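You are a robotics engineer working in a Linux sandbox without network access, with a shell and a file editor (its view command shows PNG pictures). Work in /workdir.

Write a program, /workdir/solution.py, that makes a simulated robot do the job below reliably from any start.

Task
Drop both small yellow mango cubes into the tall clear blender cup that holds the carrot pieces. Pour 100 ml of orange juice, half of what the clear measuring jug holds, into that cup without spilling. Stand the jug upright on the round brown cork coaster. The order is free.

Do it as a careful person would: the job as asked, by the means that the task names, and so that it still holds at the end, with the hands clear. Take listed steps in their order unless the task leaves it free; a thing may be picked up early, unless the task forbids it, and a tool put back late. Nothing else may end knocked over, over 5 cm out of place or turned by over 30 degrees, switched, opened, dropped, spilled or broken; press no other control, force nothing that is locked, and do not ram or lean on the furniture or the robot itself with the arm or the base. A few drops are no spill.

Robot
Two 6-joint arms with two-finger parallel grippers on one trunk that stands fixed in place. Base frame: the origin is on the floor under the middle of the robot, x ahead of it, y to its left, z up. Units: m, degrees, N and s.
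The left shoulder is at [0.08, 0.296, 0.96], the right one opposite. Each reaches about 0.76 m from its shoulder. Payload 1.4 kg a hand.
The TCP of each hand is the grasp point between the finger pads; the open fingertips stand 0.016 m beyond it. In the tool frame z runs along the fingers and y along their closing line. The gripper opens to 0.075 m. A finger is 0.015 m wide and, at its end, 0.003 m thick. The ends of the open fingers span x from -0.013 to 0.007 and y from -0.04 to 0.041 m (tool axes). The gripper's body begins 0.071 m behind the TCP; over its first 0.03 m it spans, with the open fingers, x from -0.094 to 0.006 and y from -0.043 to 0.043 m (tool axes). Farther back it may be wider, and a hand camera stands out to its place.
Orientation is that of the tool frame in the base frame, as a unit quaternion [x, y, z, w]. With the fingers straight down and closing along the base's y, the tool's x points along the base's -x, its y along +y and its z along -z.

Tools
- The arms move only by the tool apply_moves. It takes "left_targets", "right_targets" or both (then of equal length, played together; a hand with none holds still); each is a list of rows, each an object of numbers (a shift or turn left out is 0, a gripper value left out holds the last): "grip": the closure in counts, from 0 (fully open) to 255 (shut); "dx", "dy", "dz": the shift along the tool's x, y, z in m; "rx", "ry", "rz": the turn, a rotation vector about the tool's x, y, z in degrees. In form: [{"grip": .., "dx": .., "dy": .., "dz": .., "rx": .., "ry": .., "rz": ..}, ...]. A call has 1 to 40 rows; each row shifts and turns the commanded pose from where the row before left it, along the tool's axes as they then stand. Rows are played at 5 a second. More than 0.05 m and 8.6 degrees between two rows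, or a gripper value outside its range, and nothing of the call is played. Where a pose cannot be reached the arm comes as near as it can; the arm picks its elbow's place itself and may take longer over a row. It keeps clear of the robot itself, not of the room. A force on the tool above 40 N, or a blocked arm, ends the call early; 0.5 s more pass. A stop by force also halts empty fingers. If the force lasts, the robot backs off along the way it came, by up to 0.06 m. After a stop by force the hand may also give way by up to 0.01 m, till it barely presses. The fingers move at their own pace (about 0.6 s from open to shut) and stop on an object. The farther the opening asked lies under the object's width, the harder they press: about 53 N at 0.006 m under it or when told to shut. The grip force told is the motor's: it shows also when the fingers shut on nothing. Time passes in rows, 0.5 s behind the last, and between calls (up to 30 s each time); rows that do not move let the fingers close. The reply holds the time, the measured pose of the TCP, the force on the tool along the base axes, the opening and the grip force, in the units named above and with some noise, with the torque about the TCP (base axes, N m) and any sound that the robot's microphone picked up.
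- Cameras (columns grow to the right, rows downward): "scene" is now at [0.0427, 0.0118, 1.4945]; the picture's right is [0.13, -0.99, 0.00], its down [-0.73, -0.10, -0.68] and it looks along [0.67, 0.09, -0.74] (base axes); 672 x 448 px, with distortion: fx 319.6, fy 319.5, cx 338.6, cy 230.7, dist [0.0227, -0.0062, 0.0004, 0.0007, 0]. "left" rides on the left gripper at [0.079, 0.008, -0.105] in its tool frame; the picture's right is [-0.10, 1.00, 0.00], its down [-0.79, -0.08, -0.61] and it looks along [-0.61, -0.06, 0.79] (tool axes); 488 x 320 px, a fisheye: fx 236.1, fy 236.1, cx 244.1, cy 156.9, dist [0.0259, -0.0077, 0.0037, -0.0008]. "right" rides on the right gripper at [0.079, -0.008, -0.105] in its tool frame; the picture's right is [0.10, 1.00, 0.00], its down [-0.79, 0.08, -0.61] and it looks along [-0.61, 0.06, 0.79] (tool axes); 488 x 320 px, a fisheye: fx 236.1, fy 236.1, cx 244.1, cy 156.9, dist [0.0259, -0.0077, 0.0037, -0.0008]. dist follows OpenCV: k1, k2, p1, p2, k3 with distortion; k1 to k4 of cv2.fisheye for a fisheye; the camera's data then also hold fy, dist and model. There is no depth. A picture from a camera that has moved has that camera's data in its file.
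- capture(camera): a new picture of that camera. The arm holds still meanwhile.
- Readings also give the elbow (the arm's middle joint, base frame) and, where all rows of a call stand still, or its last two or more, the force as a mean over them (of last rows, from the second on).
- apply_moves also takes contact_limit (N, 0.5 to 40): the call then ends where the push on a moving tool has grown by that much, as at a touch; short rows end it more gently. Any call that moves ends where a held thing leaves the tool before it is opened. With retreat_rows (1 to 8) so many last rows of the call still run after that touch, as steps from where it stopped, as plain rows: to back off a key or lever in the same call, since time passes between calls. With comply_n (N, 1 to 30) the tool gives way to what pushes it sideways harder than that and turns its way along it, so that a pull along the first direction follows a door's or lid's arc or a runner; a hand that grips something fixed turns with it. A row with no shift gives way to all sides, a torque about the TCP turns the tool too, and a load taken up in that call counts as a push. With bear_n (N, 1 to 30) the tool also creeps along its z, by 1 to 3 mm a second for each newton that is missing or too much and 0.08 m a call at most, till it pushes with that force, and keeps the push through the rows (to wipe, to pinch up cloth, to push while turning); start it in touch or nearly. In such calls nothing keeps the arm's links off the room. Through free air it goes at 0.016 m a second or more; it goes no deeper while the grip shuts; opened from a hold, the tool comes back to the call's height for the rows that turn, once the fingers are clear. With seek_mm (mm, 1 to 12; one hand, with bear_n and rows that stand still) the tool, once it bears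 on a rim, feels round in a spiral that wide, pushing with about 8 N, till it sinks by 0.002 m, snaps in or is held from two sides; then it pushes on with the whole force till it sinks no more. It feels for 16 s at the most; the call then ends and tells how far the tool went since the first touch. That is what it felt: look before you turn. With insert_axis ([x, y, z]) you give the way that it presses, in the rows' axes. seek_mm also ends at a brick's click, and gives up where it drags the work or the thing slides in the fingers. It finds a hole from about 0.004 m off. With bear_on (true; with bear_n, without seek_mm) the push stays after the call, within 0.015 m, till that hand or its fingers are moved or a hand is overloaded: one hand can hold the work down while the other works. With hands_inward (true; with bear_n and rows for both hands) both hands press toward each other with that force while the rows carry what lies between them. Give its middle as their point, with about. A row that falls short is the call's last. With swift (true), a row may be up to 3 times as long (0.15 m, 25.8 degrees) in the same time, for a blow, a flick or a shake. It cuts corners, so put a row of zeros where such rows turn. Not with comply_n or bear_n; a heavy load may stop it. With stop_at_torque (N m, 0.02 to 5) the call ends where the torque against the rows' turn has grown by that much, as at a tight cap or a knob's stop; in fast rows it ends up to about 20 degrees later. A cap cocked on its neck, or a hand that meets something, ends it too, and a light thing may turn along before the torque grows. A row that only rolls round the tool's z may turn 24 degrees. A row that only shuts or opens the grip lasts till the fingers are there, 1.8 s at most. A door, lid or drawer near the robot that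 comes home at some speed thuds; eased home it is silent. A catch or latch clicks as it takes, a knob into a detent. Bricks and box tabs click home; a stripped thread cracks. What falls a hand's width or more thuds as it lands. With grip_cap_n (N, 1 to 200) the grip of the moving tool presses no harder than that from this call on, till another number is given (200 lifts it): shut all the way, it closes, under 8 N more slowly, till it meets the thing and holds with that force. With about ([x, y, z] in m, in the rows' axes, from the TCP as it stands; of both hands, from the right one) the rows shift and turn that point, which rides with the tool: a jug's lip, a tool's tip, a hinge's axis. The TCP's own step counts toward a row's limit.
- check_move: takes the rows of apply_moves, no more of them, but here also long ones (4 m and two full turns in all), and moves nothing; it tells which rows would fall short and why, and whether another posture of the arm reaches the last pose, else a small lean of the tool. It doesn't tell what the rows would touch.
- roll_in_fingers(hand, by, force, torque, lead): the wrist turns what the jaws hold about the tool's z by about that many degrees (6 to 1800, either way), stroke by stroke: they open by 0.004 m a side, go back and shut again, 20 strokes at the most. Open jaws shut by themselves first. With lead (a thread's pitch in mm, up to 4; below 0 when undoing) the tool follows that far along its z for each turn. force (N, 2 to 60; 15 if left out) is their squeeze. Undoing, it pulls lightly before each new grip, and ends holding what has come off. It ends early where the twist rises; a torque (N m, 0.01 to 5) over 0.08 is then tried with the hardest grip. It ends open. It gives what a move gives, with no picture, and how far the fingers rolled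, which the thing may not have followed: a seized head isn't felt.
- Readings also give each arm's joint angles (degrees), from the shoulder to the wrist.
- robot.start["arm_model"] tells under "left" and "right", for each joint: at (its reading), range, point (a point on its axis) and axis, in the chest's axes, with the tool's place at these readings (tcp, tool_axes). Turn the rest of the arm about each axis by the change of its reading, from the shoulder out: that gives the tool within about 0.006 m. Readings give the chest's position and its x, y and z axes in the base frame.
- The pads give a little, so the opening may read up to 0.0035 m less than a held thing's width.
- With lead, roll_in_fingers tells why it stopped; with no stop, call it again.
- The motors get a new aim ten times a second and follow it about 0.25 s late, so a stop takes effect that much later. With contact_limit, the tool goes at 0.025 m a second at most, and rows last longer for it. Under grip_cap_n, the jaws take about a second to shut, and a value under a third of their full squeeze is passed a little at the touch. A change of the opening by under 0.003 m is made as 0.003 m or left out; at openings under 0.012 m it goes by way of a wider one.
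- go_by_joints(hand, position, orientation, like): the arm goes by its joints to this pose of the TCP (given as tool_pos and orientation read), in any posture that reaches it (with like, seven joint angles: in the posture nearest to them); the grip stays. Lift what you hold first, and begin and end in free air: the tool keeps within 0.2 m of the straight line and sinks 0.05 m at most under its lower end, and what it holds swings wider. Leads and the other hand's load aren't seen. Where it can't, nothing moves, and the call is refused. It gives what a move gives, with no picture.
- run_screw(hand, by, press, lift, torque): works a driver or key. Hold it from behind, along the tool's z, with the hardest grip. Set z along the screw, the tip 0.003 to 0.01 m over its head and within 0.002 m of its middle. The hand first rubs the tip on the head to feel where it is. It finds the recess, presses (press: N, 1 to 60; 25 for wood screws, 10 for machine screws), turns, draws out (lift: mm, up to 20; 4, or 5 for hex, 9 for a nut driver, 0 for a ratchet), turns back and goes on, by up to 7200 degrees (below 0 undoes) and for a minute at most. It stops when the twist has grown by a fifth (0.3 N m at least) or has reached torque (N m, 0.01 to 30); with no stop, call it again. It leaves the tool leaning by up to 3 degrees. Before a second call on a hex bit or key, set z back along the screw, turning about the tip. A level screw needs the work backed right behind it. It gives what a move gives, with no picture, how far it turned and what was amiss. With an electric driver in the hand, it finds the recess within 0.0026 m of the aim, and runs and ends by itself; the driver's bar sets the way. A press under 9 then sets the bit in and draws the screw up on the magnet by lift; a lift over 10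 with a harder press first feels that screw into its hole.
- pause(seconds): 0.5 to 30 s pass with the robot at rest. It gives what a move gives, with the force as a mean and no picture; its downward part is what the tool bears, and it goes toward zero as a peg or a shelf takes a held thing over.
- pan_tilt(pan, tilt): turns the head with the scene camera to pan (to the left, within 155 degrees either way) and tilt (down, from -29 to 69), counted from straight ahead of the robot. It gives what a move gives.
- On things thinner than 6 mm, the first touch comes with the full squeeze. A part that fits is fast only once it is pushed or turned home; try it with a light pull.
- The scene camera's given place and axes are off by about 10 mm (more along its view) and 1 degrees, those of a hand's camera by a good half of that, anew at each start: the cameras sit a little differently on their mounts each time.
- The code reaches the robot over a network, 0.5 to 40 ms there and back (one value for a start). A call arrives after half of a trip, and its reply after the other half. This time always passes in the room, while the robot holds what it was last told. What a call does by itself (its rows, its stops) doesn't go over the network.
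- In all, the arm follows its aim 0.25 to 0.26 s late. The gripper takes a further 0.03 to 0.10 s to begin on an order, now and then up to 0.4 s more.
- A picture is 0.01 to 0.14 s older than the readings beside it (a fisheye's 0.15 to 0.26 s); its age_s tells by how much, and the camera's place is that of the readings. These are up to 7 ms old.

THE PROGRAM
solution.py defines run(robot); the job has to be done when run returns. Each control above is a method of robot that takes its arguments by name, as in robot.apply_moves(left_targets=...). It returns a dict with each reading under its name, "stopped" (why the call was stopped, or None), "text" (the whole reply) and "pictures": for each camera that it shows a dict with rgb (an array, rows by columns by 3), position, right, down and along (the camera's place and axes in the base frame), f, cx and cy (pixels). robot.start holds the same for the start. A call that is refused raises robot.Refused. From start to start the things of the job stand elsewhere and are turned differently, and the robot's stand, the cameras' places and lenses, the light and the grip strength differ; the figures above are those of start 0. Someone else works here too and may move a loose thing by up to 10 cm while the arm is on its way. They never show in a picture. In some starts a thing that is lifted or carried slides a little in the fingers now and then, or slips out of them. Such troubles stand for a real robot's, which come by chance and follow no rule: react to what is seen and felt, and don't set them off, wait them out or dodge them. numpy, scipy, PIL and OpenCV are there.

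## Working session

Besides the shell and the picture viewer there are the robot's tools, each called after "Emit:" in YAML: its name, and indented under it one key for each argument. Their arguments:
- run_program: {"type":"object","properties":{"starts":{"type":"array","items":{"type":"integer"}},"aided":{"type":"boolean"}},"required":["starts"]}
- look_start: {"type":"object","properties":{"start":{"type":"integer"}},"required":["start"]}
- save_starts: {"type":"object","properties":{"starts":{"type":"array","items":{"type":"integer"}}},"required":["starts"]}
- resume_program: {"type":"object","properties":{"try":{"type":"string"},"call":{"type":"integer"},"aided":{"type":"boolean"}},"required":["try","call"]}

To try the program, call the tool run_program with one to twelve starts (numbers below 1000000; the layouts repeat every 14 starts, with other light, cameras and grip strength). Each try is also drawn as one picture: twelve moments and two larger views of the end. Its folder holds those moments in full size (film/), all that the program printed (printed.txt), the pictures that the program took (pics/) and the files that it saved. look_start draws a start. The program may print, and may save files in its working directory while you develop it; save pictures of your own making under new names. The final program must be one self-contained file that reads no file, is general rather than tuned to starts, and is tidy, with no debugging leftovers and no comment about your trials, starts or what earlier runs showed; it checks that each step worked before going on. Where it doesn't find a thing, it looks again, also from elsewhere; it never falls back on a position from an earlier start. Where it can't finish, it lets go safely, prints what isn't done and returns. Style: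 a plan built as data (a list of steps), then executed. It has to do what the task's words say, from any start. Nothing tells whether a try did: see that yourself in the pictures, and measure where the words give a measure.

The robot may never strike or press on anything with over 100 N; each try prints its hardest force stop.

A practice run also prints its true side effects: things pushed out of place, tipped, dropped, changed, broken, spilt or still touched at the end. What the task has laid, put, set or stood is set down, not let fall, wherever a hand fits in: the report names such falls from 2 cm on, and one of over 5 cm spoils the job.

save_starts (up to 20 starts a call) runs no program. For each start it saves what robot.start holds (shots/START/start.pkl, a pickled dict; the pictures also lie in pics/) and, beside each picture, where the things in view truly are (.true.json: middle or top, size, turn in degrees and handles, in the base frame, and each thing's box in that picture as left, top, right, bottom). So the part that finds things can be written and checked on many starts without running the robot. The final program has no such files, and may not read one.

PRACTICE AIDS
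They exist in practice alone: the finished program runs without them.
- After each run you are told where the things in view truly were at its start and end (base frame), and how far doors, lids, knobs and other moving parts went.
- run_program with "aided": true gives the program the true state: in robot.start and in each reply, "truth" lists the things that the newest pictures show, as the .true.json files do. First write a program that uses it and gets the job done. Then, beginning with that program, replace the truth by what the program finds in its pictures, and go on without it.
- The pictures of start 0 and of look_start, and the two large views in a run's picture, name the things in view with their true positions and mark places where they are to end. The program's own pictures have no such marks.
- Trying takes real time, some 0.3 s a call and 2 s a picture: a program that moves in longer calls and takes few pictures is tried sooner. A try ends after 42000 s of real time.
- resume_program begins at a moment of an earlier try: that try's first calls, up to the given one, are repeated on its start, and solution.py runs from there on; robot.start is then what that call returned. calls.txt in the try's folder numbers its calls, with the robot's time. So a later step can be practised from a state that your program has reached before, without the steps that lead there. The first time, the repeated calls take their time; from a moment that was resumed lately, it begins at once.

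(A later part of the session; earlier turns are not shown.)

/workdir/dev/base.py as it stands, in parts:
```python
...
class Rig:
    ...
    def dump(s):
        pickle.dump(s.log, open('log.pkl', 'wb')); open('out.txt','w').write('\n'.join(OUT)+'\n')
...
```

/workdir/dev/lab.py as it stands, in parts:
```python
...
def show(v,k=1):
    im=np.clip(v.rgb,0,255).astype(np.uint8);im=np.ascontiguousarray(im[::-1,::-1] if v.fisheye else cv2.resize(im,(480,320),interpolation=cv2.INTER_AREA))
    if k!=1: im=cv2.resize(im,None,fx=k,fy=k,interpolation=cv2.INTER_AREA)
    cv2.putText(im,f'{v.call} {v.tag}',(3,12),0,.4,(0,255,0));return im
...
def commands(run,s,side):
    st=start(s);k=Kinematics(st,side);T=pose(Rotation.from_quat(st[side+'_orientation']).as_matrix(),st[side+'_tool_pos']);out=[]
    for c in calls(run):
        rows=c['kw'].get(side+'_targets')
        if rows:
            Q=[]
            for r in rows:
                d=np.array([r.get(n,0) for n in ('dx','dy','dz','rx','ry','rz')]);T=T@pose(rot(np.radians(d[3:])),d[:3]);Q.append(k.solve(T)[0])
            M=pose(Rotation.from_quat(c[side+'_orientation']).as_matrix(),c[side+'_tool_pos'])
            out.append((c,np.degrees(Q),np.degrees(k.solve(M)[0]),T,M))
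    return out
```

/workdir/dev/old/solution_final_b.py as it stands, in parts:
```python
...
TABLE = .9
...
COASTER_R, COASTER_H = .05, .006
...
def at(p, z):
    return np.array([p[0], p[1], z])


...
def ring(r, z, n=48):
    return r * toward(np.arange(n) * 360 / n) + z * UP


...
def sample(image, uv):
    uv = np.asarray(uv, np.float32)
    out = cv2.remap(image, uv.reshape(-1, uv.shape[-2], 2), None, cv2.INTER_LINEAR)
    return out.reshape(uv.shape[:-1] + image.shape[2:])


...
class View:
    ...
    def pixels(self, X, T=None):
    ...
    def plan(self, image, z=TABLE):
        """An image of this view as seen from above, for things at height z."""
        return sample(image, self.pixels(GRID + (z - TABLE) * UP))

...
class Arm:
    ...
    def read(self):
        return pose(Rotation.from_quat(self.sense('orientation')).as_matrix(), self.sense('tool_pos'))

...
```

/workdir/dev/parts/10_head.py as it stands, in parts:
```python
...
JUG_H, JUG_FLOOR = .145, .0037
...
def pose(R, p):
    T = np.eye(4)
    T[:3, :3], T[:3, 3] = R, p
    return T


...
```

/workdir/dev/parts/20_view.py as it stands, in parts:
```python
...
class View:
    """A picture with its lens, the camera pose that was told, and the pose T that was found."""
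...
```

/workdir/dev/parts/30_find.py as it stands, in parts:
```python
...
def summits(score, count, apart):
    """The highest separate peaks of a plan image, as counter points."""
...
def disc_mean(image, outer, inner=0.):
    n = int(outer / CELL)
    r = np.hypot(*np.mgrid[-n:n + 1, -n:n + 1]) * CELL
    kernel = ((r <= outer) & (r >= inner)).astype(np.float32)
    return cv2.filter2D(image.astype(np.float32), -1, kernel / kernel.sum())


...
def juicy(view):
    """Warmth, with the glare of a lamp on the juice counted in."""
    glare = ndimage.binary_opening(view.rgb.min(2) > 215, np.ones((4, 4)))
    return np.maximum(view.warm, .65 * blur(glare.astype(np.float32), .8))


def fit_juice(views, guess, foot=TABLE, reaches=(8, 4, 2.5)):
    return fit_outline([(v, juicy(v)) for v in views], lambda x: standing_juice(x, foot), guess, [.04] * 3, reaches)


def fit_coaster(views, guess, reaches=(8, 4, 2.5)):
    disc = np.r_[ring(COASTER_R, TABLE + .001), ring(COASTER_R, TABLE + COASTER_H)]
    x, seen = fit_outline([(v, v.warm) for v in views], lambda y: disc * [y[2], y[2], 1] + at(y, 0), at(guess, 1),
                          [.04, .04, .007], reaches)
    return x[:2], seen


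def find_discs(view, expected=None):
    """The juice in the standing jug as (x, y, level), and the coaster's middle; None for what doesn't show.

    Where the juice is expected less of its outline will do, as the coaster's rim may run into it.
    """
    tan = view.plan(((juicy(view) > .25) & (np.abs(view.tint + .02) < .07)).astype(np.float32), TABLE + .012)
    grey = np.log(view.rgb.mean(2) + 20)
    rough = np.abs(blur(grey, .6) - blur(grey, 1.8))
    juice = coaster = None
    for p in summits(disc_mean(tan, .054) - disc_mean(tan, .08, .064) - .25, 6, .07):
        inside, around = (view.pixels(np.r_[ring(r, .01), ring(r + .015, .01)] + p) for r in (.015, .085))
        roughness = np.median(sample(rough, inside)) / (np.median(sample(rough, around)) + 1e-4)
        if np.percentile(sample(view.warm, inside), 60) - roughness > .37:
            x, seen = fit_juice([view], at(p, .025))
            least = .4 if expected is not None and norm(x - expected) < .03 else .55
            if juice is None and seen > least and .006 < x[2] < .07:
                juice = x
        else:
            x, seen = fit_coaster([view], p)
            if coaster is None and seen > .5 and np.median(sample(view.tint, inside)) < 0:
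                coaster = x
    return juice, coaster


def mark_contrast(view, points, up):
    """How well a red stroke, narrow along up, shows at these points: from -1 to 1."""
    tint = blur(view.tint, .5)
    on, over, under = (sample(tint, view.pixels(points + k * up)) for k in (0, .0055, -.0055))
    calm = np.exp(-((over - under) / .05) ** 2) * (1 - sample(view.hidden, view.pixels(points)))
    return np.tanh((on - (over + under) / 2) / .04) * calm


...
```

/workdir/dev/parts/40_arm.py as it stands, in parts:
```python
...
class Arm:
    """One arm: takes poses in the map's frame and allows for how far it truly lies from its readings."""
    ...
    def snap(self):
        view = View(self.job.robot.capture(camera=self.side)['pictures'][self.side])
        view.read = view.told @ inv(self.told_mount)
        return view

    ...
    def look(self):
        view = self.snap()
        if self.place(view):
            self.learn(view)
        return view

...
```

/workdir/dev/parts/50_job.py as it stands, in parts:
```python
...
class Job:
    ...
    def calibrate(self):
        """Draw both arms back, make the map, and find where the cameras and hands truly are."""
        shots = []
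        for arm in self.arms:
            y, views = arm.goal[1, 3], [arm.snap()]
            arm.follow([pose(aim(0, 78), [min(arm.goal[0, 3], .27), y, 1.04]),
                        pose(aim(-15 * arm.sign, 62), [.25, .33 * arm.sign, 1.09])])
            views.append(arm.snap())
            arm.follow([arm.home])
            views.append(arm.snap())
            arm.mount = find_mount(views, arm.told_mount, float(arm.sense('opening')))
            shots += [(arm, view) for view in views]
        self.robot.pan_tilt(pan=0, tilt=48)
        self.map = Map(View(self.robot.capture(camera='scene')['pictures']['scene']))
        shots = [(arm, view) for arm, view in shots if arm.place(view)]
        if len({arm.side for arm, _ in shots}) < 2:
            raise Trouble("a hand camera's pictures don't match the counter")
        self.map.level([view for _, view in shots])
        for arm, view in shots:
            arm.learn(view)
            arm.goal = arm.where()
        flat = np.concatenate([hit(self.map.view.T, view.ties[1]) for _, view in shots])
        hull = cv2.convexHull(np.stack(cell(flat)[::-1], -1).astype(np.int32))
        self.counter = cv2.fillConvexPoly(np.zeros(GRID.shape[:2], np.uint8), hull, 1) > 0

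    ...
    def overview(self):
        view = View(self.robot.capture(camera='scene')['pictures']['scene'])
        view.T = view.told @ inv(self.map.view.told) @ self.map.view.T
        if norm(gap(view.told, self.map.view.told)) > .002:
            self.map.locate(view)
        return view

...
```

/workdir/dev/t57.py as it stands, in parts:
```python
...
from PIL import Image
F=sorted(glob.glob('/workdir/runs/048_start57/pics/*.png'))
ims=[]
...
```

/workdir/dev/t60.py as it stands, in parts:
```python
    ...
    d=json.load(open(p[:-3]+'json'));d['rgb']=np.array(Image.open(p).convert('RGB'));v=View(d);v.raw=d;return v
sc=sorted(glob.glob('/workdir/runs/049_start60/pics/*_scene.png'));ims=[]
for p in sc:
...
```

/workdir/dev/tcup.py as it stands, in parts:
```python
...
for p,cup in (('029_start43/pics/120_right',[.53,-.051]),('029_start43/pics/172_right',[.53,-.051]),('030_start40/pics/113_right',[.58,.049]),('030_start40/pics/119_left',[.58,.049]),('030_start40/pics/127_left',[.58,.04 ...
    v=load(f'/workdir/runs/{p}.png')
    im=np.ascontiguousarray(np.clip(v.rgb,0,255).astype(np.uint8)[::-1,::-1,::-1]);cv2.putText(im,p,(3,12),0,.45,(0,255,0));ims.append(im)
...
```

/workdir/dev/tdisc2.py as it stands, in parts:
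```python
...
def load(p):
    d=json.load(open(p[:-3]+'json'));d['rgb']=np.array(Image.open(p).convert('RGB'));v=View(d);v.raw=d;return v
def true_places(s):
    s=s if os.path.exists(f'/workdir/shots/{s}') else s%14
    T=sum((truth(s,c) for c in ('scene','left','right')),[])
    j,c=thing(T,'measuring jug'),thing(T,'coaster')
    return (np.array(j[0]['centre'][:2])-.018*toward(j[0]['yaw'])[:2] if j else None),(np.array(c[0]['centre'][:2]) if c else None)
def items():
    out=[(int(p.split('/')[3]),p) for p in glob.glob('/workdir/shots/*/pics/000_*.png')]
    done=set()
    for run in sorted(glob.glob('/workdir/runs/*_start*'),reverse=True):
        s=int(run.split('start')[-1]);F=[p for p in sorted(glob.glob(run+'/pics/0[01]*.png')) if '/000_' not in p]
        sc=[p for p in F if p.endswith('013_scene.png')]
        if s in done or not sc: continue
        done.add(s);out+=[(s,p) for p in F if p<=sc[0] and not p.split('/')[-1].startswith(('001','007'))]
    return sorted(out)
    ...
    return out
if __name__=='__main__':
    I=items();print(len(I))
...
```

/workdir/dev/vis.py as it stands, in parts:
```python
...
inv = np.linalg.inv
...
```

View /workdir/pics/z.png

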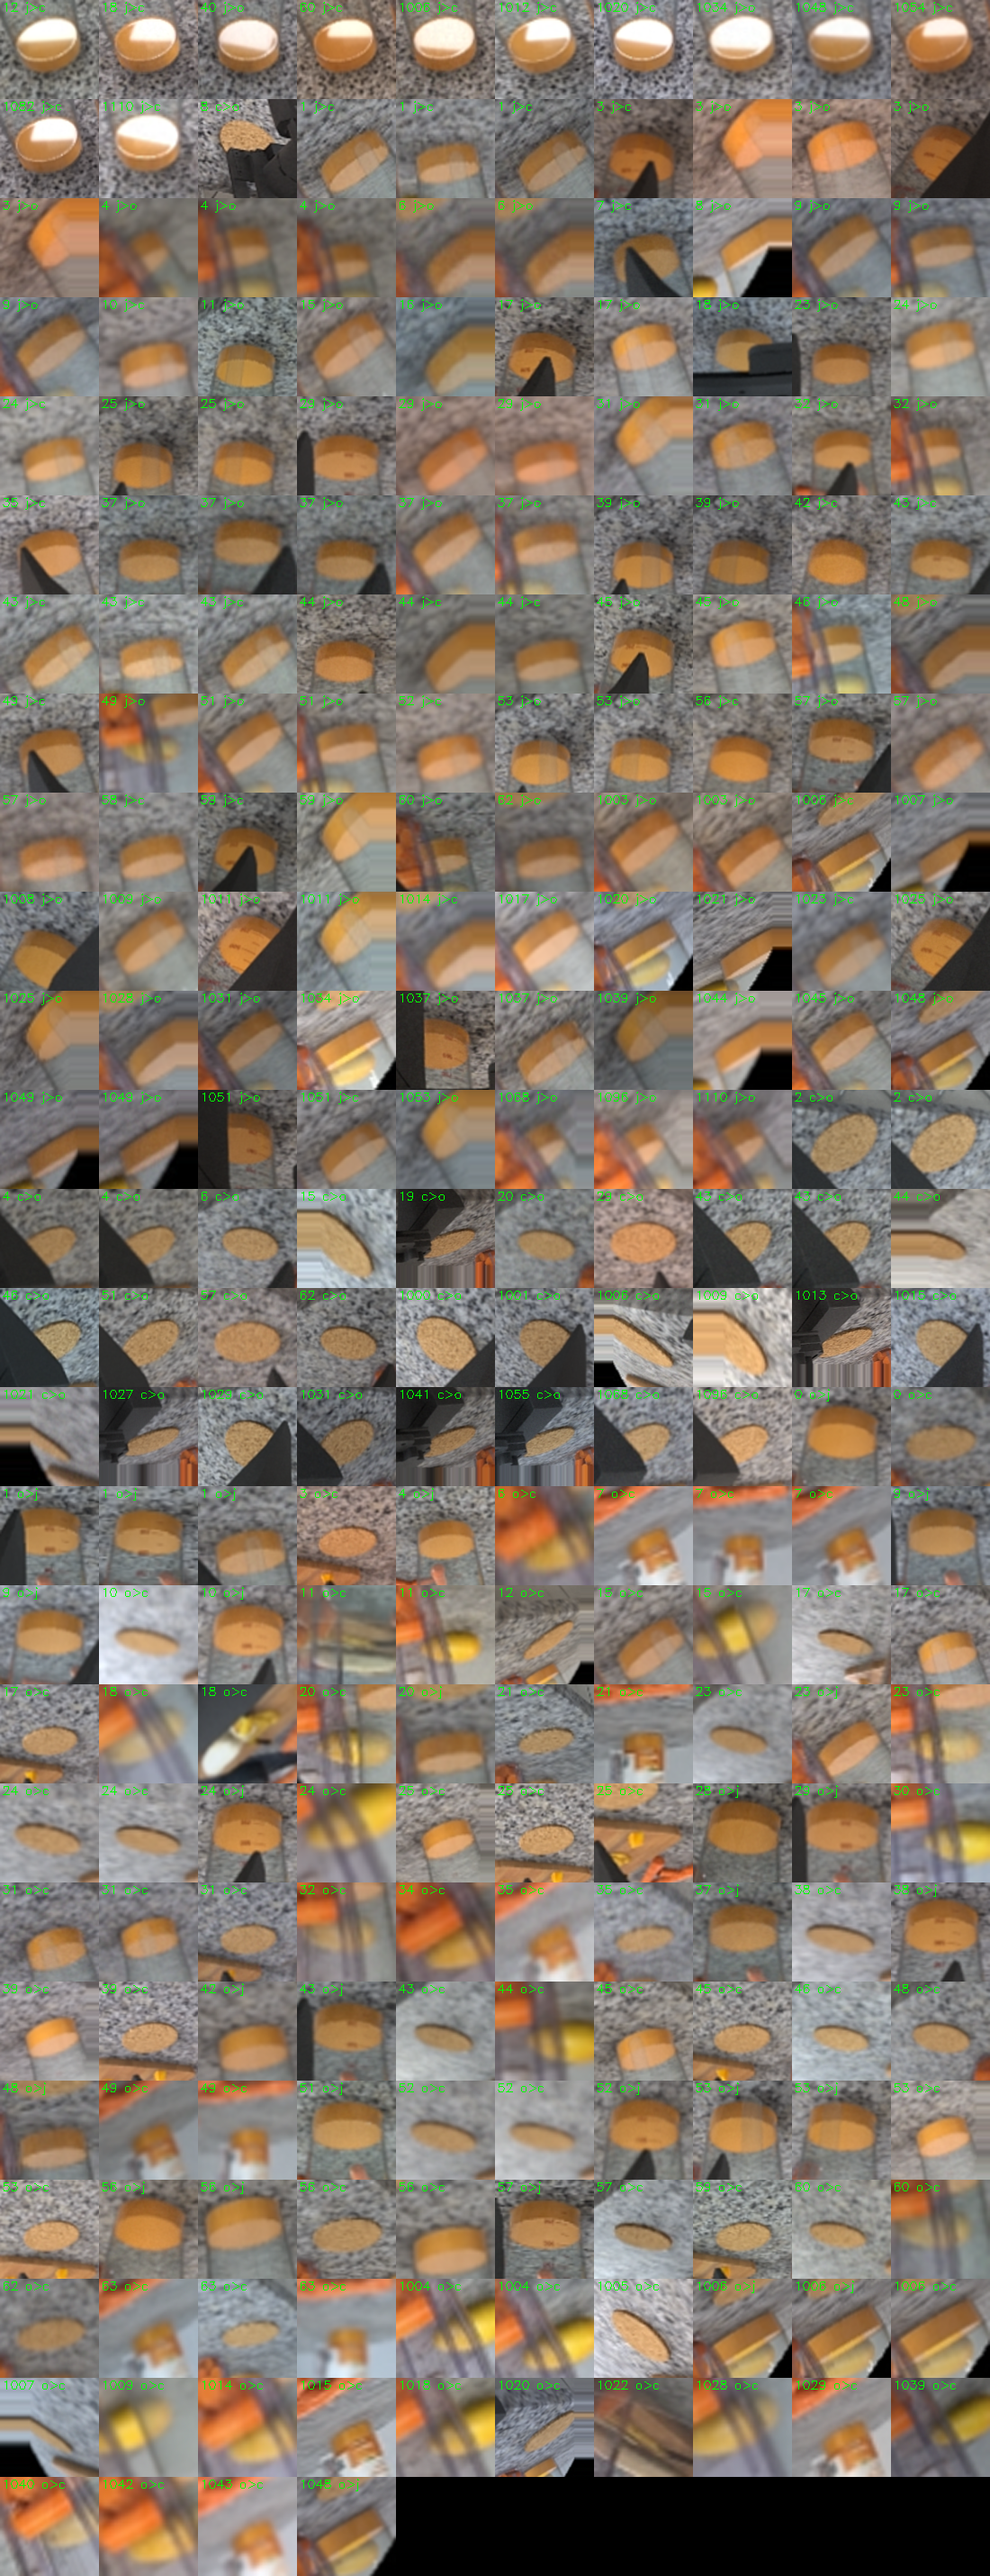

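```bash
cd /workdir/dev; cat > tdisc4.py <<'E'
from lab import *
from PIL import Image
import os
from multiprocessing import Pool
def raw(p):
    d=json.load(open(p[:-3]+'json'));d['rgb']=np.array(Image.open(p).convert('RGB'));return d
Arm.follow=lambda *a,**k:None
def poses(item):
    s,run=item
    files=[p for p in sorted(glob.glob(run+'/pics/*.png')) if '/000_' not in p]
    st=dict(start(s%14));st['pictures']={c:raw(f'{run}/pics/000_{c}.png') for c in ('scene','left','right')}
    ref=start(s%14)
    for side in 'left','right':
        T0=pose(Rotation.from_quat(ref[side+'_orientation']).as_matrix(),ref[side+'_tool_pos'])
        T=View(st['pictures'][side]).told@inv(inv(T0)@View(ref['pictures'][side]).told)
        st[side+'_tool_pos']=T[:3,3];st[side+'_orientation']=Rotation.from_matrix(T[:3,:3]).as_quat()
    made=[]
    class Fake:
        start=st
        def capture(self,camera):
            p=files.pop(0);assert camera in p.split('/')[-1];made.append(p);return {'pictures':{camera:raw(p)}}
        def pan_tilt(self,**k):pass
    V=[];snap=Arm.snap
    def keep(self):
        v=snap(self);V.append((made[-1],v));return v
    Arm.snap=keep
    try:
        job=Job(Fake());job.calibrate()
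        return [(s,p,v.T) for p,v in V if v.ties]+[(s,made[-1],job.map.view.T)]
    except Exception as e: print(s,repr(e));return []
    finally: Arm.snap=snap
if __name__=='__main__':
    I={}
    for run in sorted(glob.glob('/workdir/runs/*_start*')):
        if os.path.exists(run+'/pics/013_scene.png') and os.path.exists(run+'/pics/000_left.png'): I[int(run.split('start')[-1])]=run
    with Pool(2) as P: out=sum(P.map(poses,sorted(I.items())),[])
    print(len(I),len(out));pickle.dump(out,open('located.pkl','wb'))
E
OMP_NUM_THREADS=1 timeout 570 python tdisc4.py
```

```text
43 301
```

```bash
cd /workdir/dev; cat > tdisc5.py <<'E'
import tdisc2
from tdisc2 import *
L=pickle.load(open('located.pkl','rb'));POSE={p:T for s,p,T in L}
plain=tdisc2.load
def located(p):
    v=plain(p);v.T=POSE.get(p,v.T);return v
tdisc2.load=located
ITEMS=[(s,p) for s,p,T in L]+[(int(p.split('/')[3]),p) for p in sorted(glob.glob('/workdir/shots/*/pics/000_scene.png'))]
if __name__=='__main__':
    with Pool(2) as P: F=sum(P.map(feats,ITEMS),[])
    pickle.dump(F,open('discs3.pkl','wb'))
    for fish in False,True:
      for kind in 'jug','coaster','other':
        G=[f for f in F if f['fish']==fish and f['kind']==kind and max(f['seen'],f['cs'])>.5]
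        print('hand' if fish else 'head',kind,len(G),*[f"{n} {np.round(100*np.percentile([f[n] for f in G],[0,5,25,50,75,95,100])).astype(int)}" for n in ('warm','rough','seen','cs')],'tint',np.round(1000*np.percentile([f['tint'] for f in G],[0,5,50,95,100])),sep='\n     ')
E
OMP_NUM_THREADS=1 timeout 570 python tdisc5.py
```

```text
head
     jug
     121
     warm [11 62 75 80 82 84 87]
     rough [ 3  5  6  9 11 40 63]
     seen [ 62  70  84  89  94 100 100]
     cs [41 46 52 56 59 70 81]
     tint
     [-37. -33. -18.  -6.   0.]
head
     coaster
     125
     warm [47 49 50 51 52 53 55]
     rough [ 28  31  39  44  55  77 117]
     seen [ 50  80  91  96 100 100 100]
     cs [ 50 100 100 100 100 100 100]
     tint
     [-28. -26. -22. -16. -14.]
head
     other
     12
     warm [61 62 64 65 65 68 70]
     rough [22 24 28 34 37 42 45]
     seen [51 51 52 52 55 56 56]
     cs [40 40 41 44 48 52 52]
     tint
     [ 9.  9. 16. 29. 32.]
hand
     jug
     292
     warm [39 54 73 79 85 91 94]
     rough [  5   8  19  37  49  74 156]
     seen [ 51  60  80  95 100 100 100]
     cs [ 8 14 44 55 64 74 85]
     tint
     [-56. -45.  -6.  12.  22.]
hand
     coaster
     233
     warm [45 47 49 50 52 54 55]
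     rough [ 24  30  40  52  74 166 218]
     seen [ 51  65  80  91 100 100 100]
     cs [ 49  64 100 100 100 100 100]
     tint
     [-32. -28. -21. -16. -14.]
hand
     other
     318
     warm [-7 31 41 47 54 66 86]
     rough [ 13  42  76 120 168 304 571]
     seen [ 36  51  55  65  76 100 100]
     cs [ 0 20 38 45 50 66 81]
     tint
     [-159.  -73.    9.   28.   45.]
```

```bash
cd /workdir/dev; python - <<'E'
p='parts/30_find.py';s=open(p).read()
a=s.index('def find_discs');b=s.index('def mark_contrast')
s=s[:a]+'''def find_discs(view, expected=None):
    """The juice in the standing jug as (x, y, level), and the coaster's middle; None for what doesn't show.

    Where the juice is expected less of its outline will do, as the coaster's rim may run into it.
    """
    warm = juicy(view)
    tan = view.plan(((warm > .25) & (np.abs(view.tint + .02) < .07)).astype(np.float32), TABLE + .012)
    juices, coasters = [(.6, None)], [(.7, None)]
    for p in summits(disc_mean(tan, .054) - disc_mean(tan, .08, .064) - .25, 6, .07):
        inside = view.pixels(np.r_[ring(.015, .01), ring(.03, .01)] + p)
        if np.percentile(sample(warm, inside), 60) > .6:
            x, seen = fit_juice([view], at(p, .025))
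            if .006 < x[2] < .05:
                juices.append((seen + .2 * (expected is not None and norm(x - expected) < .03), x))
        elif -.04 < np.median(sample(view.tint, inside)) < -.005:
            x, seen = fit_coaster([view], p)
            coasters.append((seen, x))
    return [max(fits, key=lambda fit: fit[0])[1] for fits in (juices, coasters)]


'''+s[b:]
open(p,'w').write(s)
E
cat > tdisc6.py <<'E'
from tdisc5 import *
from collections import Counter
OLD={};exec(open('old/solution_final_b.py').read(),OLD)
def judge(item):
    s,p=item;v=located(p);out=[]
    for name,f in ('old',OLD['find_discs']),('new',find_discs):
        for kind,x,t in zip(('jug','coaster'),f(v),true_places(s)):
            out.append(('hand' if v.fisheye else 'head',kind,name,'none' if x is None else '?' if t is None else 'ok' if norm(x[:2]-t)<.045 else 'WRONG',s,p[-13:],x))
    return out
if __name__=='__main__':
    with Pool(2) as P: R=sum(P.map(judge,ITEMS),[])
    for k,n in sorted(Counter(r[:4] for r in R).items()): print(*k,n)
    for r in R:
        if r[2]=='new' and (r[3]=='WRONG' or r[3]=='none' and r[5]=='013_scene.png'): print(r[:6],None if r[6] is None else r[6]*1000)
E
OMP_NUM_THREADS=1 timeout 570 python tdisc6.py; python lint.py
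```

```text
hand coaster new none 40
hand coaster new ok 218
hand coaster old WRONG 7
hand coaster old none 23
hand coaster old ok 228
hand jug new WRONG 4
hand jug new none 59
hand jug new ok 195
hand jug old none 122
hand jug old ok 136
head coaster new none 5
head coaster new ok 121
head coaster old WRONG 9
head coaster old none 2
head coaster old ok 115
head jug new none 5
head jug new ok 121
head jug old none 17
head jug old ok 109
('hand', 'jug', 'new', 'WRONG', 46, '006_right.png') [631.1 -26.3  15.5]
('hand', 'jug', 'new', 'WRONG', 49, '/001_left.png') [ 842.5 -731.5   29.1]
('hand', 'jug', 'new', 'WRONG', 53, '006_right.png') [699.3 193.7  17.4]
('hand', 'jug', 'new', 'WRONG', 63, '/001_left.png') [ 866.7 -728.6   25.7]
unused set() long []
```

```bash
cd /workdir/dev; md5sum ../solution.py; sed -n '/^def find_discs/,/^def mark_contrast/p' parts/30_find.py; cat > tdisc7.py <<'E'
from lab import *
F=pickle.load(open('discs3.pkl','rb'))
for f in F:
    if f['kind']=='other' and (f['warm']>.6 or f['glare']>.1) and f['seen']>.5 and .006<f['x'][2]<.05:
        print(f['s'],f['path'][-13:],f['p']*1000,f['x']*1000,'warm %.2f rough %.2f glare %.2f seen %.2f tint %.3f'%(f['warm'],f['rough'],f['glare'],f['seen'],f['tint']))
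G=[f for f in F if f['kind']=='jug' and f['glare']>0]
print('glare jugs',[(f['s'],round(float(f['glare']),2),round(float(f['warm']),2),round(float(f['seen']),2)) for f in G])
E
python tdisc7.py
```

```text
d20c14d0fab9627f4d168b4e73566c28  ../solution.py
def find_discs(view, expected=None):
    """The juice in the standing jug as (x, y, level), and the coaster's middle; None for what doesn't show.

    Where the juice is expected less of its outline will do, as the coaster's rim may run into it.
    """
    warm = juicy(view)
    tan = view.plan(((warm > .25) & (np.abs(view.tint + .02) < .07)).astype(np.float32), TABLE + .012)
    juices, coasters = [(.6, None)], [(.7, None)]
    for p in summits(disc_mean(tan, .054) - disc_mean(tan, .08, .064) - .25, 6, .07):
        inside = view.pixels(np.r_[ring(.015, .01), ring(.03, .01)] + p)
        if np.percentile(sample(warm, inside), 60) > .6:
            x, seen = fit_juice([view], at(p, .025))
            if .006 < x[2] < .05:
                juices.append((seen + .2 * (expected is not None and norm(x - expected) < .03), x))
        elif -.04 < np.median(sample(view.tint, inside)) < -.005:
            x, seen = fit_coaster([view], p)
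            coasters.append((seen, x))
    return [max(fits, key=lambda fit: fit[0])[1] for fits in (juices, coasters)]


def mark_contrast(view, points, up):
0 009_right.png [ 618. -128.] [ 627.5 -122.3   17.5] warm 0.60 rough 0.79 glare 0.00 seen 0.56 tint 0.013
1 006_right.png [732. 294.] [741.3 326.7  40.1] warm 0.73 rough 1.59 glare 0.00 seen 0.61 tint -0.106
4 /003_left.png [ 492. -672.] [ 509.9 -701.7   39.9] warm -0.06 rough 1.01 glare 0.90 seen 0.74 tint 0.004
7 011_right.png [780. 604.] [715.6 486.6  24.9] warm 0.86 rough 0.59 glare 0.00 seen 0.68 tint -0.023
9 /005_left.png [ 404. -428.] [ 411.  -447.1   18.5] warm -0.04 rough 1.37 glare 0.92 seen 0.56 tint 0.000
20 009_right.png [814.  -8.] [762.2 -37.3  23.7] warm 0.64 rough 1.26 glare 0.00 seen 0.53 tint -0.016
21 011_right.png [778. 600.] [714.3 481.6  24.3] warm 0.86 rough 0.57 glare 0.00 seen 0.70 tint -0.022
24 009_right.png [ 618. -290.] [ 630.9 -292.7   27.6] warm 0.60 rough 0.54 glare 0.00 seen 0.62 tint 0.015
28 009_right.png [ 616. -134.] [ 628.6 -127.1   18.4] warm 0.61 rough 0.78 glare 0.00 seen 0.55 tint 0.009
29 006_right.png [734. 296.] [746.3 329.8  40. ] warm 0.69 rough 2.99 glare 0.00 seen 0.55 tint -0.112
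31 006_right.png [730. 300.] [750.6 338.1  40.6] warm 0.85 rough 1.88 glare 0.00 seen 0.65 tint -0.138
32 /003_left.png [ 488. -664.] [ 503.5 -686.7   41. ] warm -0.03 rough 0.67 glare 1.00 seen 0.72 tint 0.003
34 009_right.png [818. -10.] [764.2 -36.6  23.6] warm 0.69 rough 1.20 glare 0.00 seen 0.55 tint -0.012
35 /003_left.png [ 856. -698.] [ 867.5 -759.2   17.8] warm -0.00 rough 1.49 glare 0.89 seen 0.79 tint -0.010
35 009_right.png [752. 584.] [761.9 628.6  34.4] warm 0.62 rough 1.20 glare 0.00 seen 0.66 tint -0.001
35 011_right.png [ 842. -680.] [ 851.5 -687.    42.5] warm 0.03 rough 0.38 glare 1.00 seen 0.68 tint -0.006
38 /003_left.png [ 414. -510.] [ 418.2 -583.2    9.8] warm -0.03 rough 1.10 glare 0.75 seen 0.53 tint -0.002
43 /005_left.png [ 780. -246.] [ 708.5 -189.3   28.7] warm 0.72 rough 1.01 glare 0.00 seen 0.82 tint -0.072
43 006_right.png [734. 296.] [744.3 330.8  40. ] warm 0.65 rough 2.58 glare 0.00 seen 0.62 tint -0.085
43 006_right.png [820. 442.] [745.7 333.1  39.5] warm 0.71 rough 3.03 glare 0.00 seen 0.64 tint -0.159
46 006_right.png [624. -36.] [631.1 -26.3  15.5] warm 0.63 rough 0.89 glare 0.00 seen 0.61 tint 0.015
49 /001_left.png [ 824. -698.] [ 842.5 -731.5   29.1] warm -0.02 rough 1.83 glare 1.00 seen 0.74 tint -0.001
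49 /003_left.png [ 856. -698.] [ 878.3 -741.4   21.3] warm -0.02 rough 1.46 glare 1.00 seen 0.85 tint -0.004
49 /003_left.png [ 460. -696.] [ 457.4 -727.7   15.8] warm -0.07 rough 0.85 glare 0.70 seen 0.76 tint 0.005
52 009_right.png [ 614. -286.] [ 629.3 -289.    26. ] warm 0.60 rough 0.59 glare 0.00 seen 0.60 tint 0.019
53 006_right.png [724. 202.] [699.3 193.7  17.4] warm 0.82 rough 1.16 glare 0.00 seen 0.74 tint 0.045
56 009_right.png [ 618. -134.] [ 629.8 -126.5   18. ] warm 0.61 rough 0.89 glare 0.00 seen 0.54 tint 0.010
57 006_right.png [754. 314.] [746.2 331.1  40. ] warm 0.66 rough 2.59 glare 0.00 seen 0.62 tint -0.121
63 /001_left.png [ 846. -698.] [ 866.7 -728.6   25.7] warm 0.01 rough 1.57 glare 1.00 seen 0.82 tint -0.003
63 /003_left.png [ 840. -698.] [ 862.5 -734.3   24.2] warm 0.03 rough 2.29 glare 1.00 seen 0.61 tint -0.002
63 011_right.png [ 848. -678.] [ 858.  -682.7   42.9] warm 0.11 rough 0.27 glare 1.00 seen 0.61 tint -0.002
1049 000_scene.png [ 684. -312.] [ 684.4 -320.9    7.4] warm 0.61 rough 0.28 glare 0.00 seen 0.53 tint 0.026
14 000_scene.png [ 612. -148.] [ 608.7 -142.2    7.6] warm 0.65 rough 0.39 glare 0.00 seen 0.53 tint 0.021
glare jugs [(4, 0.38, 0.76, 0.7), (32, 0.34, 0.75, 0.72), (46, 0.14, 0.77, 0.81), (60, 0.33, 0.74, 0.71), (1006, 0.87, 0.11, 0.79), (1012, 0.46, 0.64, 0.71), (1020, 0.63, 0.58, 0.84), (1030, 0.0, 0.81, 0.94), (1034, 0.87, 0.16, 0.74), (1040, 0.39, 0.68, 0.81), (1048, 0.4, 0.66, 0.8), (1054, 0.31, 0.7, 0.68), (1082, 0.49, 0.62, 0.75), (1096, 0.32, 0.73, 0.62), (1110, 0.62, 0.48, 0.89), (12, 0.5, 0.64, 0.81), (18, 0.45, 0.59, 0.66), (4, 0.38, 0.72, 0.69), (40, 0.81, 0.3, 0.71)]
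```

```bash
cd /workdir/dev; cat > tdisc8.py <<'E'
from tdisc5 import *
F=pickle.load(open('discs3.pkl','rb'));last=None
for f in F:
    if max(f['seen'],f['cs'])<=.55: continue
    if f['path']!=last: v=located(f['path']);last=f['path']
    inside=v.pixels(np.r_[ring(.025,.004),ring(.04,.004)]+at(f['x'],TABLE))
    w=sample(v.warm,inside);f['w']=np.percentile(w,[70,80,90]);f['t']=np.median(sample(v.tint,inside))
pickle.dump([{k:x for k,x in f.items() if k!='crop'} for f in F if 'w' in f],open('discs4.pkl','wb'))
F=[f for f in F if 'w' in f]
for name,G in (('jug glare',[f for f in F if f['kind']=='jug' and f['glare']>.05]),('jug',[f for f in F if f['kind']=='jug' and f['glare']<=.05 and f['seen']>.6 and .006<f['x'][2]<.05]),('coaster',[f for f in F if f['kind']=='coaster' and f['cs']>.7])):
    print(name,len(G),*[np.round(100*np.percentile([f['w'][k] for f in G],[0,5,50,95,100])) for k in range(3)],'tint',np.round(1000*np.percentile([f['t'] for f in G],[0,5,50,95,100])))
for f in F:
    if f['kind']=='other' and f['w'][1]>.62 and f['seen']>.6 and .006<f['x'][2]<.05 and -.07<f['t']<.03:
        print(f['s'],f['path'][-13:],f['x']*1000,f['w']*100,'warm %.2f rough %.2f seen %.2f tint %.3f'%(f['warm'],f['rough'],f['seen'],f['t']))
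E
timeout 500 python tdisc8.py | head -50
```

```text
jug glare 18 [61. 61. 70. 76. 77.] [68. 69. 74. 80. 81.] [70. 72. 79. 84. 84.] tint [-11. -10.  -3.   5.   6.]
jug 357 [67. 72. 81. 89. 93.] [71. 75. 83. 92. 94.] [74. 77. 85. 94. 99.] tint [-45. -32.  -5.  12.  20.]
coaster 339 [44. 47. 51. 54. 55.] [45. 47. 51. 54. 56.] [46. 48. 52. 55. 57.] tint [-31. -26. -20. -15. -11.]
0 009_right.png [431.5 217.9  32.9] [90.  91.6 92.4] warm 0.51 rough 0.38 seen 1.00 tint -0.031
0 011_right.png [431.5 219.   33.3] [88.1 89.6 91.2] warm 0.47 rough 0.63 seen 1.00 tint -0.037
1 006_right.png [741.3 326.7  40.1] [62.5 76.9 90.6] warm 0.73 rough 1.59 seen 0.61 tint -0.061
1 011_right.png [528.9 145.5  32.8] [75.7 77.6 79.7] warm 0.46 rough 0.45 seen 1.00 tint -0.001
2 006_right.png [745.7 394.8  39.6] [68.  85.6 94.5] warm 0.51 rough 1.44 seen 0.62 tint -0.056
2 006_right.png [746.5 397.4  38.9] [69.9 87.1 95.5] warm 0.55 rough 1.72 seen 0.64 tint -0.056
2 009_right.png [506.3 262.2  32.7] [82.5 83.8 84.5] warm 0.49 rough 0.75 seen 1.00 tint -0.018
2 011_right.png [506.  263.1  32.9] [80.9 82.  82.5] warm 0.45 rough 1.62 seen 1.00 tint -0.012
2 011_right.png [745.9 396.1  38.6] [77.3 85.4 95.6] warm 0.53 rough 1.21 seen 0.69 tint -0.068
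3 011_right.png [428.6 124.2  34.3] [89.3 90.6 93.1] warm 0.48 rough 0.48 seen 0.97 tint -0.030
4 009_right.png [588.5 253.2  33.3] [73.9 80.2 82.9] warm 0.49 rough 1.51 seen 0.70 tint 0.017
6 009_right.png [539.9 285.8  32.8] [75.5 77.7 81.5] warm 0.45 rough 1.39 seen 1.00 tint 0.010
6 011_right.png [539.9 286.8  32.8] [74.3 75.4 76.9] warm 0.43 rough 1.93 seen 1.00 tint 0.012
6 011_right.png [768.9 521.5  34.1] [64.5 72.1 84.9] warm 0.51 rough 2.83 seen 0.62 tint -0.047
7 /003_left.png [563.1 396.6  30.8] [75.9 81.1 87.1] warm 0.59 rough 0.48 seen 0.74 tint 0.001
7 /005_left.png [ 754. -121.   40.] [ 84.   89.2 100.7] warm 0.49 rough 0.79 seen 0.62 tint -0.033
7 009_right.png [560.1 397.   32.6] [79.8 81.4 83.5] warm 0.46 rough 1.37 seen 0.89 tint 0.010
7 011_right.png [561.2 395.8  10.5] [75.6 78.9 81.1] warm 0.43 rough 2.72 seen 0.76 tint 0.016
9 006_right.png [537.5 163.2  33.2] [74.9 76.4 78.9] warm 0.40 rough 0.81 seen 0.97 tint 0.004
9 009_right.png [538.6 164.2  32.7] [74.8 79.1 82.5] warm 0.48 rough 0.51 seen 1.00 tint 0.012
9 011_right.png [538.6 164.5  33.6] [75.  78.4 80.2] warm 0.43 rough 0.95 seen 1.00 tint 0.013
10 009_right.png [468.8 283.1  33. ] [78.5 80.6 82.7] warm 0.42 rough 0.64 seen 1.00 tint -0.014
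10 011_right.png [468.6 283.4  33.4] [79.3 81.8 83.2] warm 0.40 rough 1.47 seen 0.99 tint -0.015
11 009_right.png [426.8 185.1  33.4] [89.7 90.5 92.5] warm 0.56 rough 0.31 seen 1.00 tint -0.042
11 011_right.png [426.6 185.4  33.4] [90.7 92.7 94. ] warm 0.51 rough 0.54 seen 1.00 tint -0.044
20 009_right.png [538.6 288.2  32.6] [81.2 83.1 84.8] warm 0.48 rough 0.78 seen 1.00 tint 0.005
20 011_right.png [539.  288.3  33.2] [78.4 79.4 80.4] warm 0.45 rough 1.30 seen 1.00 tint 0.004
20 011_right.png [767.7 530.7  33.3] [64.3 77.6 88.2] warm 0.52 rough 4.04 seen 0.61 tint -0.039
21 /005_left.png [ 741.5 -107.2   42.8] [ 88.9  98.8 105.5] warm 0.47 rough 0.42 seen 0.62 tint -0.039
21 009_right.png [560.9 394.8  31.9] [79.9 81.7 84.3] warm 0.47 rough 1.25 seen 0.86 tint 0.008
21 011_right.png [561.7 394.6  32.2] [77.3 79.4 82. ] warm 0.45 rough 2.15 seen 0.78 tint 0.012
23 006_right.png [537.3 161.4  33.1] [75.1 77.  79.9] warm 0.41 rough 0.77 seen 1.00 tint 0.000
23 009_right.png [537.9 161.7  32.7] [78.  80.1 82.8] warm 0.48 rough 0.31 seen 1.00 tint 0.006
23 011_right.png [538.4 161.8  33.3] [76.8 79.3 81.7] warm 0.44 rough 0.81 seen 1.00 tint 0.008
24 009_right.png [469.7 288.   33.2] [78.7 81.7 83.7] warm 0.51 rough 0.64 seen 1.00 tint -0.008
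24 009_right.png [ 630.9 -292.7   27.6] [61.8 62.3 63.1] warm 0.60 rough 0.54 seen 0.62 tint 0.014
24 011_right.png [469.4 288.9  33.2] [78.8 81.  83.1] warm 0.49 rough 1.64 seen 1.00 tint -0.006
25 009_right.png [427.2 183.9  33.4] [90.5 91.4 92.6] warm 0.59 rough 0.15 seen 1.00 tint -0.033
25 011_right.png [426.7 183.9  33.7] [91.8 93.  94.1] warm 0.54 rough 0.50 seen 1.00 tint -0.037
28 009_right.png [434.8 216.5  32.9] [91.3 91.9 92.7] warm 0.50 rough 0.17 seen 1.00 tint -0.039
28 011_right.png [434.3 216.2  33.4] [90.1 90.9 92.1] warm 0.46 rough 0.45 seen 1.00 tint -0.039
29 011_right.png [528.8 148.   33.5] [71.1 73.7 76.2] warm 0.45 rough 1.06 seen 1.00 tint 0.013
30 009_right.png [509.1 256.5  32.5] [79.6 82.6 84.5] warm 0.46 rough 0.63 seen 1.00 tint -0.004
30 011_right.png [508.6 256.9  32.9] [80.4 81.  82.3] warm 0.43 rough 1.15 seen 1.00 tint -0.005
31 011_right.png [430.5 125.1  34.2] [89.9 92.2 95.1] warm 0.53 rough 0.38 seen 1.00 tint -0.025
32 009_right.png [591.7 247.   33. ] [81.  83.3 84. ] warm 0.47 rough 1.57 seen 0.70 tint 0.012
34 009_right.png [537.5 288.8  33.3] [79.5 80.6 84.6] warm 0.45 rough 0.68 seen 1.00 tint 0.008Exception ignored on flushing sys.stdout:
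BrokenPipeError: [Errno 32] Broken pipe
```

```bash
cd /workdir/dev; python - <<'E'
p='parts/30_find.py';s=open(p).read()
a=s.index('def find_discs');b=s.index('def mark_contrast')
s=s[:a]+'''def find_discs(view, expected=None):
    """The juice in the standing jug as (x, y, level), and the coaster's middle; None for what doesn't show.

    Where the juice is expected less of its outline will do, as the coaster's rim may run into it.
    """
    tan = view.plan(((juicy(view) > .25) & (np.abs(view.tint + .02) < .07)).astype(np.float32), TABLE + .012)
    juices, coasters = [(.75 if view.fisheye else .58, None)], [(.7, None)]
    for p in summits(disc_mean(tan, .054) - disc_mean(tan, .08, .064) - .25, 6, .07):
        x, seen = fit_juice([view], at(p, .025))
        inside = view.pixels(np.r_[ring(.025, JUG_FLOOR), ring(.04, JUG_FLOOR)] + at(x, TABLE))
        warmth, tint = np.percentile(sample(view.warm, inside), 80), np.median(sample(view.tint, inside))
        if warmth > .63 and -.06 < tint < .025 and .006 < x[2] < .05:
            juices.append((seen + .2 * (expected is not None and norm(x - expected) < .03), x))
        elif .38 < warmth < .63 and -.04 < tint < -.005:
            x, seen = fit_coaster([view], p)
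            coasters.append((seen, x))
    return [max(fits, key=lambda fit: fit[0])[1] for fits in (juices, coasters)]


'''+s[b:]
open(p,'w').write(s)
E
OMP_NUM_THREADS=1 timeout 570 python tdisc6.py; python lint.py
```

```text
hand coaster new none 40
hand coaster new ok 218
hand coaster old WRONG 7
hand coaster old none 23
hand coaster old ok 228
hand jug new none 79
hand jug new ok 179
hand jug old none 122
hand jug old ok 136
head coaster new none 5
head coaster new ok 121
head coaster old WRONG 9
head coaster old none 2
head coaster old ok 115
head jug new none 5
head jug new ok 121
head jug old none 17
head jug old ok 109
unused set() long []
```

```bash
cd /workdir/dev; cat > tdisc9.py <<'E'
from tdisc2 import *
from collections import Counter
OLD={};exec(open('old/solution_final_b.py').read(),OLD)
def one(run):
    sc=sorted(glob.glob(run+'/pics/*_scene.png'));out=[]
    if len(sc)<6: return out
    c=find_discs(load(sc[2]))[1]
    for p in sc[2:]:
        v=load(p)
        for kind,a,b in zip(('jug','coaster'),OLD['find_discs'](v),find_discs(v)):
            r='both none' if a is None and b is None else 'only new' if a is None else 'only old' if b is None else 'same' if norm(a-b)<.004 else 'differ'
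            out.append((kind,r,run[-2:],p[-13:-10],a,b,c))
    j=find_discs(v,at(c,.018))[0]
    if j is not None: eye=v.T[:3,3];j[:2]+=(eye-j)[:2]*COASTER_H/(eye[2]-TABLE)
    out.append(('end','none' if j is None else 'on' if norm(j[:2]-c)<.016 else 'off',run[-2:],'',None,j,c))
    return out
if __name__=='__main__':
    runs=[r for r in sorted(glob.glob('/workdir/runs/0[234][0-9]_start*')) if r.split('/')[-1][:3] in ('027','028','029','030','048','049')]
    with Pool(2) as P: R=sum(P.map(one,runs),[])
    for k,n in sorted(Counter(r[:2] for r in R).items()): print(*k,n)
    mm=lambda x:None if x is None else np.round(x*1000).astype(int).tolist()
    for r in [r for r in R if r[1] not in ('same','both none','on') and r[2] not in ('60',)][:30]: print(r[:4],*map(mm,r[4:]))
E
OMP_NUM_THREADS=1 timeout 570 python tdisc9.py
```

```text
coaster both none 103
coaster differ 12
coaster only old 2
coaster same 285
end on 28
jug both none 59
jug only new 37
jug only old 5
jug same 301
('jug', 'only old', '44', '189') [359, -208, 34] None [363, -210]
('jug', 'only new', '40', '015') None [617, 186, 22] [427, -2]
('jug', 'only new', '40', '016') None [617, 186, 22] [427, -2]
('jug', 'only new', '40', '042') None [617, 186, 22] [427, -2]
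('jug', 'only new', '40', '050') None [617, 186, 22] [427, -2]
('jug', 'only new', '40', '051') None [617, 186, 22] [427, -2]
('jug', 'only new', '40', '077') None [617, 186, 22] [427, -2]
('jug', 'only new', '40', '086') None [617, 186, 22] [427, -2]
('jug', 'only new', '40', '087') None [617, 186, 22] [427, -2]
('jug', 'only new', '40', '093') None [617, 186, 22] [427, -2]
('jug', 'only new', '40', '094') None [617, 186, 22] [427, -2]
('jug', 'only new', '40', '100') None [617, 186, 22] [427, -2]
('jug', 'only old', '40', '260') [425, -3, 25] None [427, -2]
('coaster', 'only old', '41', '128') [531, -188] None [532, -188]
('jug', 'only old', '47', '193') [513, -143, 22] None [484, -126]
('jug', 'only old', '51', '154') [394, -182, 53] None [397, -184]
('jug', 'only new', '54', '015') None [614, 217, 25] [422, 19]
('jug', 'only new', '54', '016') None [614, 217, 25] [422, 19]
('jug', 'only new', '54', '046') None [614, 217, 25] [422, 19]
('jug', 'only new', '54', '054') None [614, 217, 25] [422, 19]
('jug', 'only new', '54', '055') None [614, 216, 25] [422, 19]
('jug', 'only new', '54', '083') None [614, 217, 25] [422, 19]
('jug', 'only new', '54', '091') None [614, 217, 25] [422, 19]
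('jug', 'only new', '54', '092') None [614, 216, 25] [422, 19]
('jug', 'only new', '54', '098') None [614, 217, 25] [422, 19]
('jug', 'only new', '54', '099') None [614, 217, 25] [422, 19]
('jug', 'only new', '54', '105') None [614, 217, 25] [422, 19]
('jug', 'only new', '54', '117') None [614, 217, 25] [422, 19]
('jug', 'only old', '54', '162') [435, 175, 34] None [422, 19]
('coaster', 'only old', '55', '139') [535, -190] None [535, -191]
```

```bash
cd /workdir/dev; cat > tdisc10.py <<'E'
from tdisc4 import *
def replay(run):
    s=int(run.split('start')[-1])
    files=[p for p in sorted(glob.glob(run+'/pics/*.png')) if '/000_' not in p]
    st=dict(start(s%14));st['pictures']={c:raw(f'{run}/pics/000_{c}.png') for c in ('scene','left','right')};ref=start(s%14)
    for side in 'left','right':
        T0=pose(Rotation.from_quat(ref[side+'_orientation']).as_matrix(),ref[side+'_tool_pos'])
        T=View(st['pictures'][side]).told@inv(inv(T0)@View(ref['pictures'][side]).told)
        st[side+'_tool_pos']=T[:3,3];st[side+'_orientation']=Rotation.from_matrix(T[:3,:3]).as_quat()
    class Fake:
        start=st
        def capture(self,camera): return {'pictures':{camera:raw(files.pop(0))}}
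        def pan_tilt(self,**k):pass
    job=Job(Fake());job.calibrate();V=[]
    while files and int(files[0].split('/')[-1][:3])<=120:
        name=files[0].split('/')[-1][:-4]
        V.append((name,job.overview() if 'scene' in name else job.arms['right' in name].look()))
    out=[]
    for i in range(len(V)-2):
        if int(V[i][0][:3])>75 and [v.fisheye for _,v in V[i:i+3]]==[False,True,True]:
            g=find_discs(V[i][1])[0]
            if g is None: continue
            for n in 2,3:
                vs=[v for _,v in V[i:i+n]];x,seen=fit_juice(vs,g)
                out.append(f"{s} {V[i+n-1][0]} guess {g*1000} fit {x*1000} {seen:.2f} last {fit_juice(vs[-1:],x,TABLE,[2.5])[1]:.2f} hands only {fit_juice(vs[1:],x)[0]*1000}")
    return out
if __name__=='__main__':
    with Pool(2) as P:
        for o in P.map(replay,[sorted(glob.glob(f'/workdir/runs/{p}'))[0] for p in ('02[789]_start40','048_start54','049_start60','0[23][09]_start46')]): print(*o,sep='\n')
E
OMP_NUM_THREADS=1 timeout 570 python tdisc10.py
```

```text
Traceback (most recent call last):
  File "/workdir/dev/tdisc10.py", line 29, in <module>
    for o in P.map(replay,[sorted(glob.glob(f'/workdir/runs/{p}'))[0] for p in ('02[789]_start40','048_start54','049_start60','0[23][09]_start46')]): print(*o,sep='\n')
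                           ~~~~~~~~~~~~~~~~~~~~~~~~~~~~~~~~~~~~~~~^^^
IndexError: list index out of range
```

```bash
cd /workdir/dev; ls -d ../runs/*_start4[06] ../runs/*_start26; sed -i "s/('02\[789\]_start40','048_start54','049_start60','0\[23\]\[09\]_start46')/('*_start40','048_start54','049_start60','*_start46')/" tdisc10.py; OMP_NUM_THREADS=1 timeout 570 python tdisc10.py
```

```text
../runs/025_start26
../runs/030_start40
../runs/030_start46
../runs/031_start40
../runs/032_start40
../runs/033_start40
../runs/034_start40
../runs/035_start40
../runs/036_start40
../runs/037_start40
../runs/038_start40
../runs/039_start40
../runs/040_start40
../runs/041_start40
../runs/042_start40
../runs/042_start46
../runs/043_start40
../runs/043_start46
../runs/044_start40
../runs/044_start46
../runs/045_start40
../runs/045_start46
40 088_left guess [620.4 214.1  26.3] fit [621.3 211.4  26.7] 0.62 last 0.79 hands only [622.6 211.5  32.6]
40 090_left guess [620.4 214.1  26.3] fit [621.2 212.   32.1] 0.68 last 0.93 hands only [621.8 211.7  32. ]
40 095_left guess [620.5 214.2  26.2] fit [621.1 211.7  26.9] 0.61 last 0.76 hands only [622.4 211.5  32.6]
40 097_left guess [620.5 214.2  26.2] fit [621.1 212.1  32.2] 0.69 last 0.94 hands only [621.7 211.9  32.2]
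40 104_left guess [620.4 214.2  26.3] fit [620.5 212.3  27.8] 0.64 last 0.68 hands only [620.4 212.6  33.1]
40 106_left guess [620.4 214.2  26.3] fit [620.6 213.1  32.7] 0.67 last 0.75 hands only [620.8 212.9  32.7]
54 093_left guess [621.4 217.3  26.3] fit [622.2 215.6  25.9] 0.64 last 0.75 hands only [623.6 215.   32.8]
54 095_left guess [621.4 217.3  26.3] fit [622.4 215.7  32.7] 0.72 last 0.96 hands only [622.9 215.4  32.5]
54 100_left guess [621.4 217.7  26.4] fit [622.2 215.5  26. ] 0.65 last 0.75 hands only [623.6 214.9  32.8]
54 102_left guess [621.4 217.7  26.4] fit [622.3 215.8  32.6] 0.72 last 0.94 hands only [622.8 215.4  32.4]
54 109_left guess [621.4 217.6  26.3] fit [621.4 216.8  27.9] 0.64 last 0.65 hands only [622.2 215.4  33.8]
54 111_left guess [621.4 217.6  26.3] fit [622.5 216.5  33.1] 0.69 last 0.86 hands only [622.7 216.4  33. ]
60 103_left guess [584.5 250.6  26.8] fit [584.8 250.2  26.8] 0.68 last 0.60 hands only [584.9 250.1  26.5]
60 105_left guess [584.5 250.6  26.8] fit [584.9 250.7  32.3] 0.70 last 0.76 hands only [584.9 250.8  32.4]
60 112_right guess [583.5 250.4  28.1] fit [584.4 248.8  32.4] 0.54 last 0.54 hands only [564.8 180.3  65. ]
60 117_left guess [583.5 250.4  28.1] fit [584.5 248.9  32.2] 0.44 last 0.28 hands only [585.8 249.5  31.6]
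46 089_left guess [587.3 248.7  26.3] fit [587.7 248.9  26.8] 0.76 last 0.69 hands only [587.8 248.8  26.9]
46 091_left guess [587.3 248.7  26.3] fit [587.8 249.8  32.5] 0.72 last 0.89 hands only [587.8 250.1  32.7]
46 099_right guess [587.3 248.2  26.1] fit [587.7 247.7  32.4] 0.61 last 0.56 hands only [589.  249.8  32.2]
46 102_left guess [587.3 248.2  26.1] fit [587.7 248.9  32. ] 0.52 last 0.34 hands only [588.7 249.4  31.6]
```

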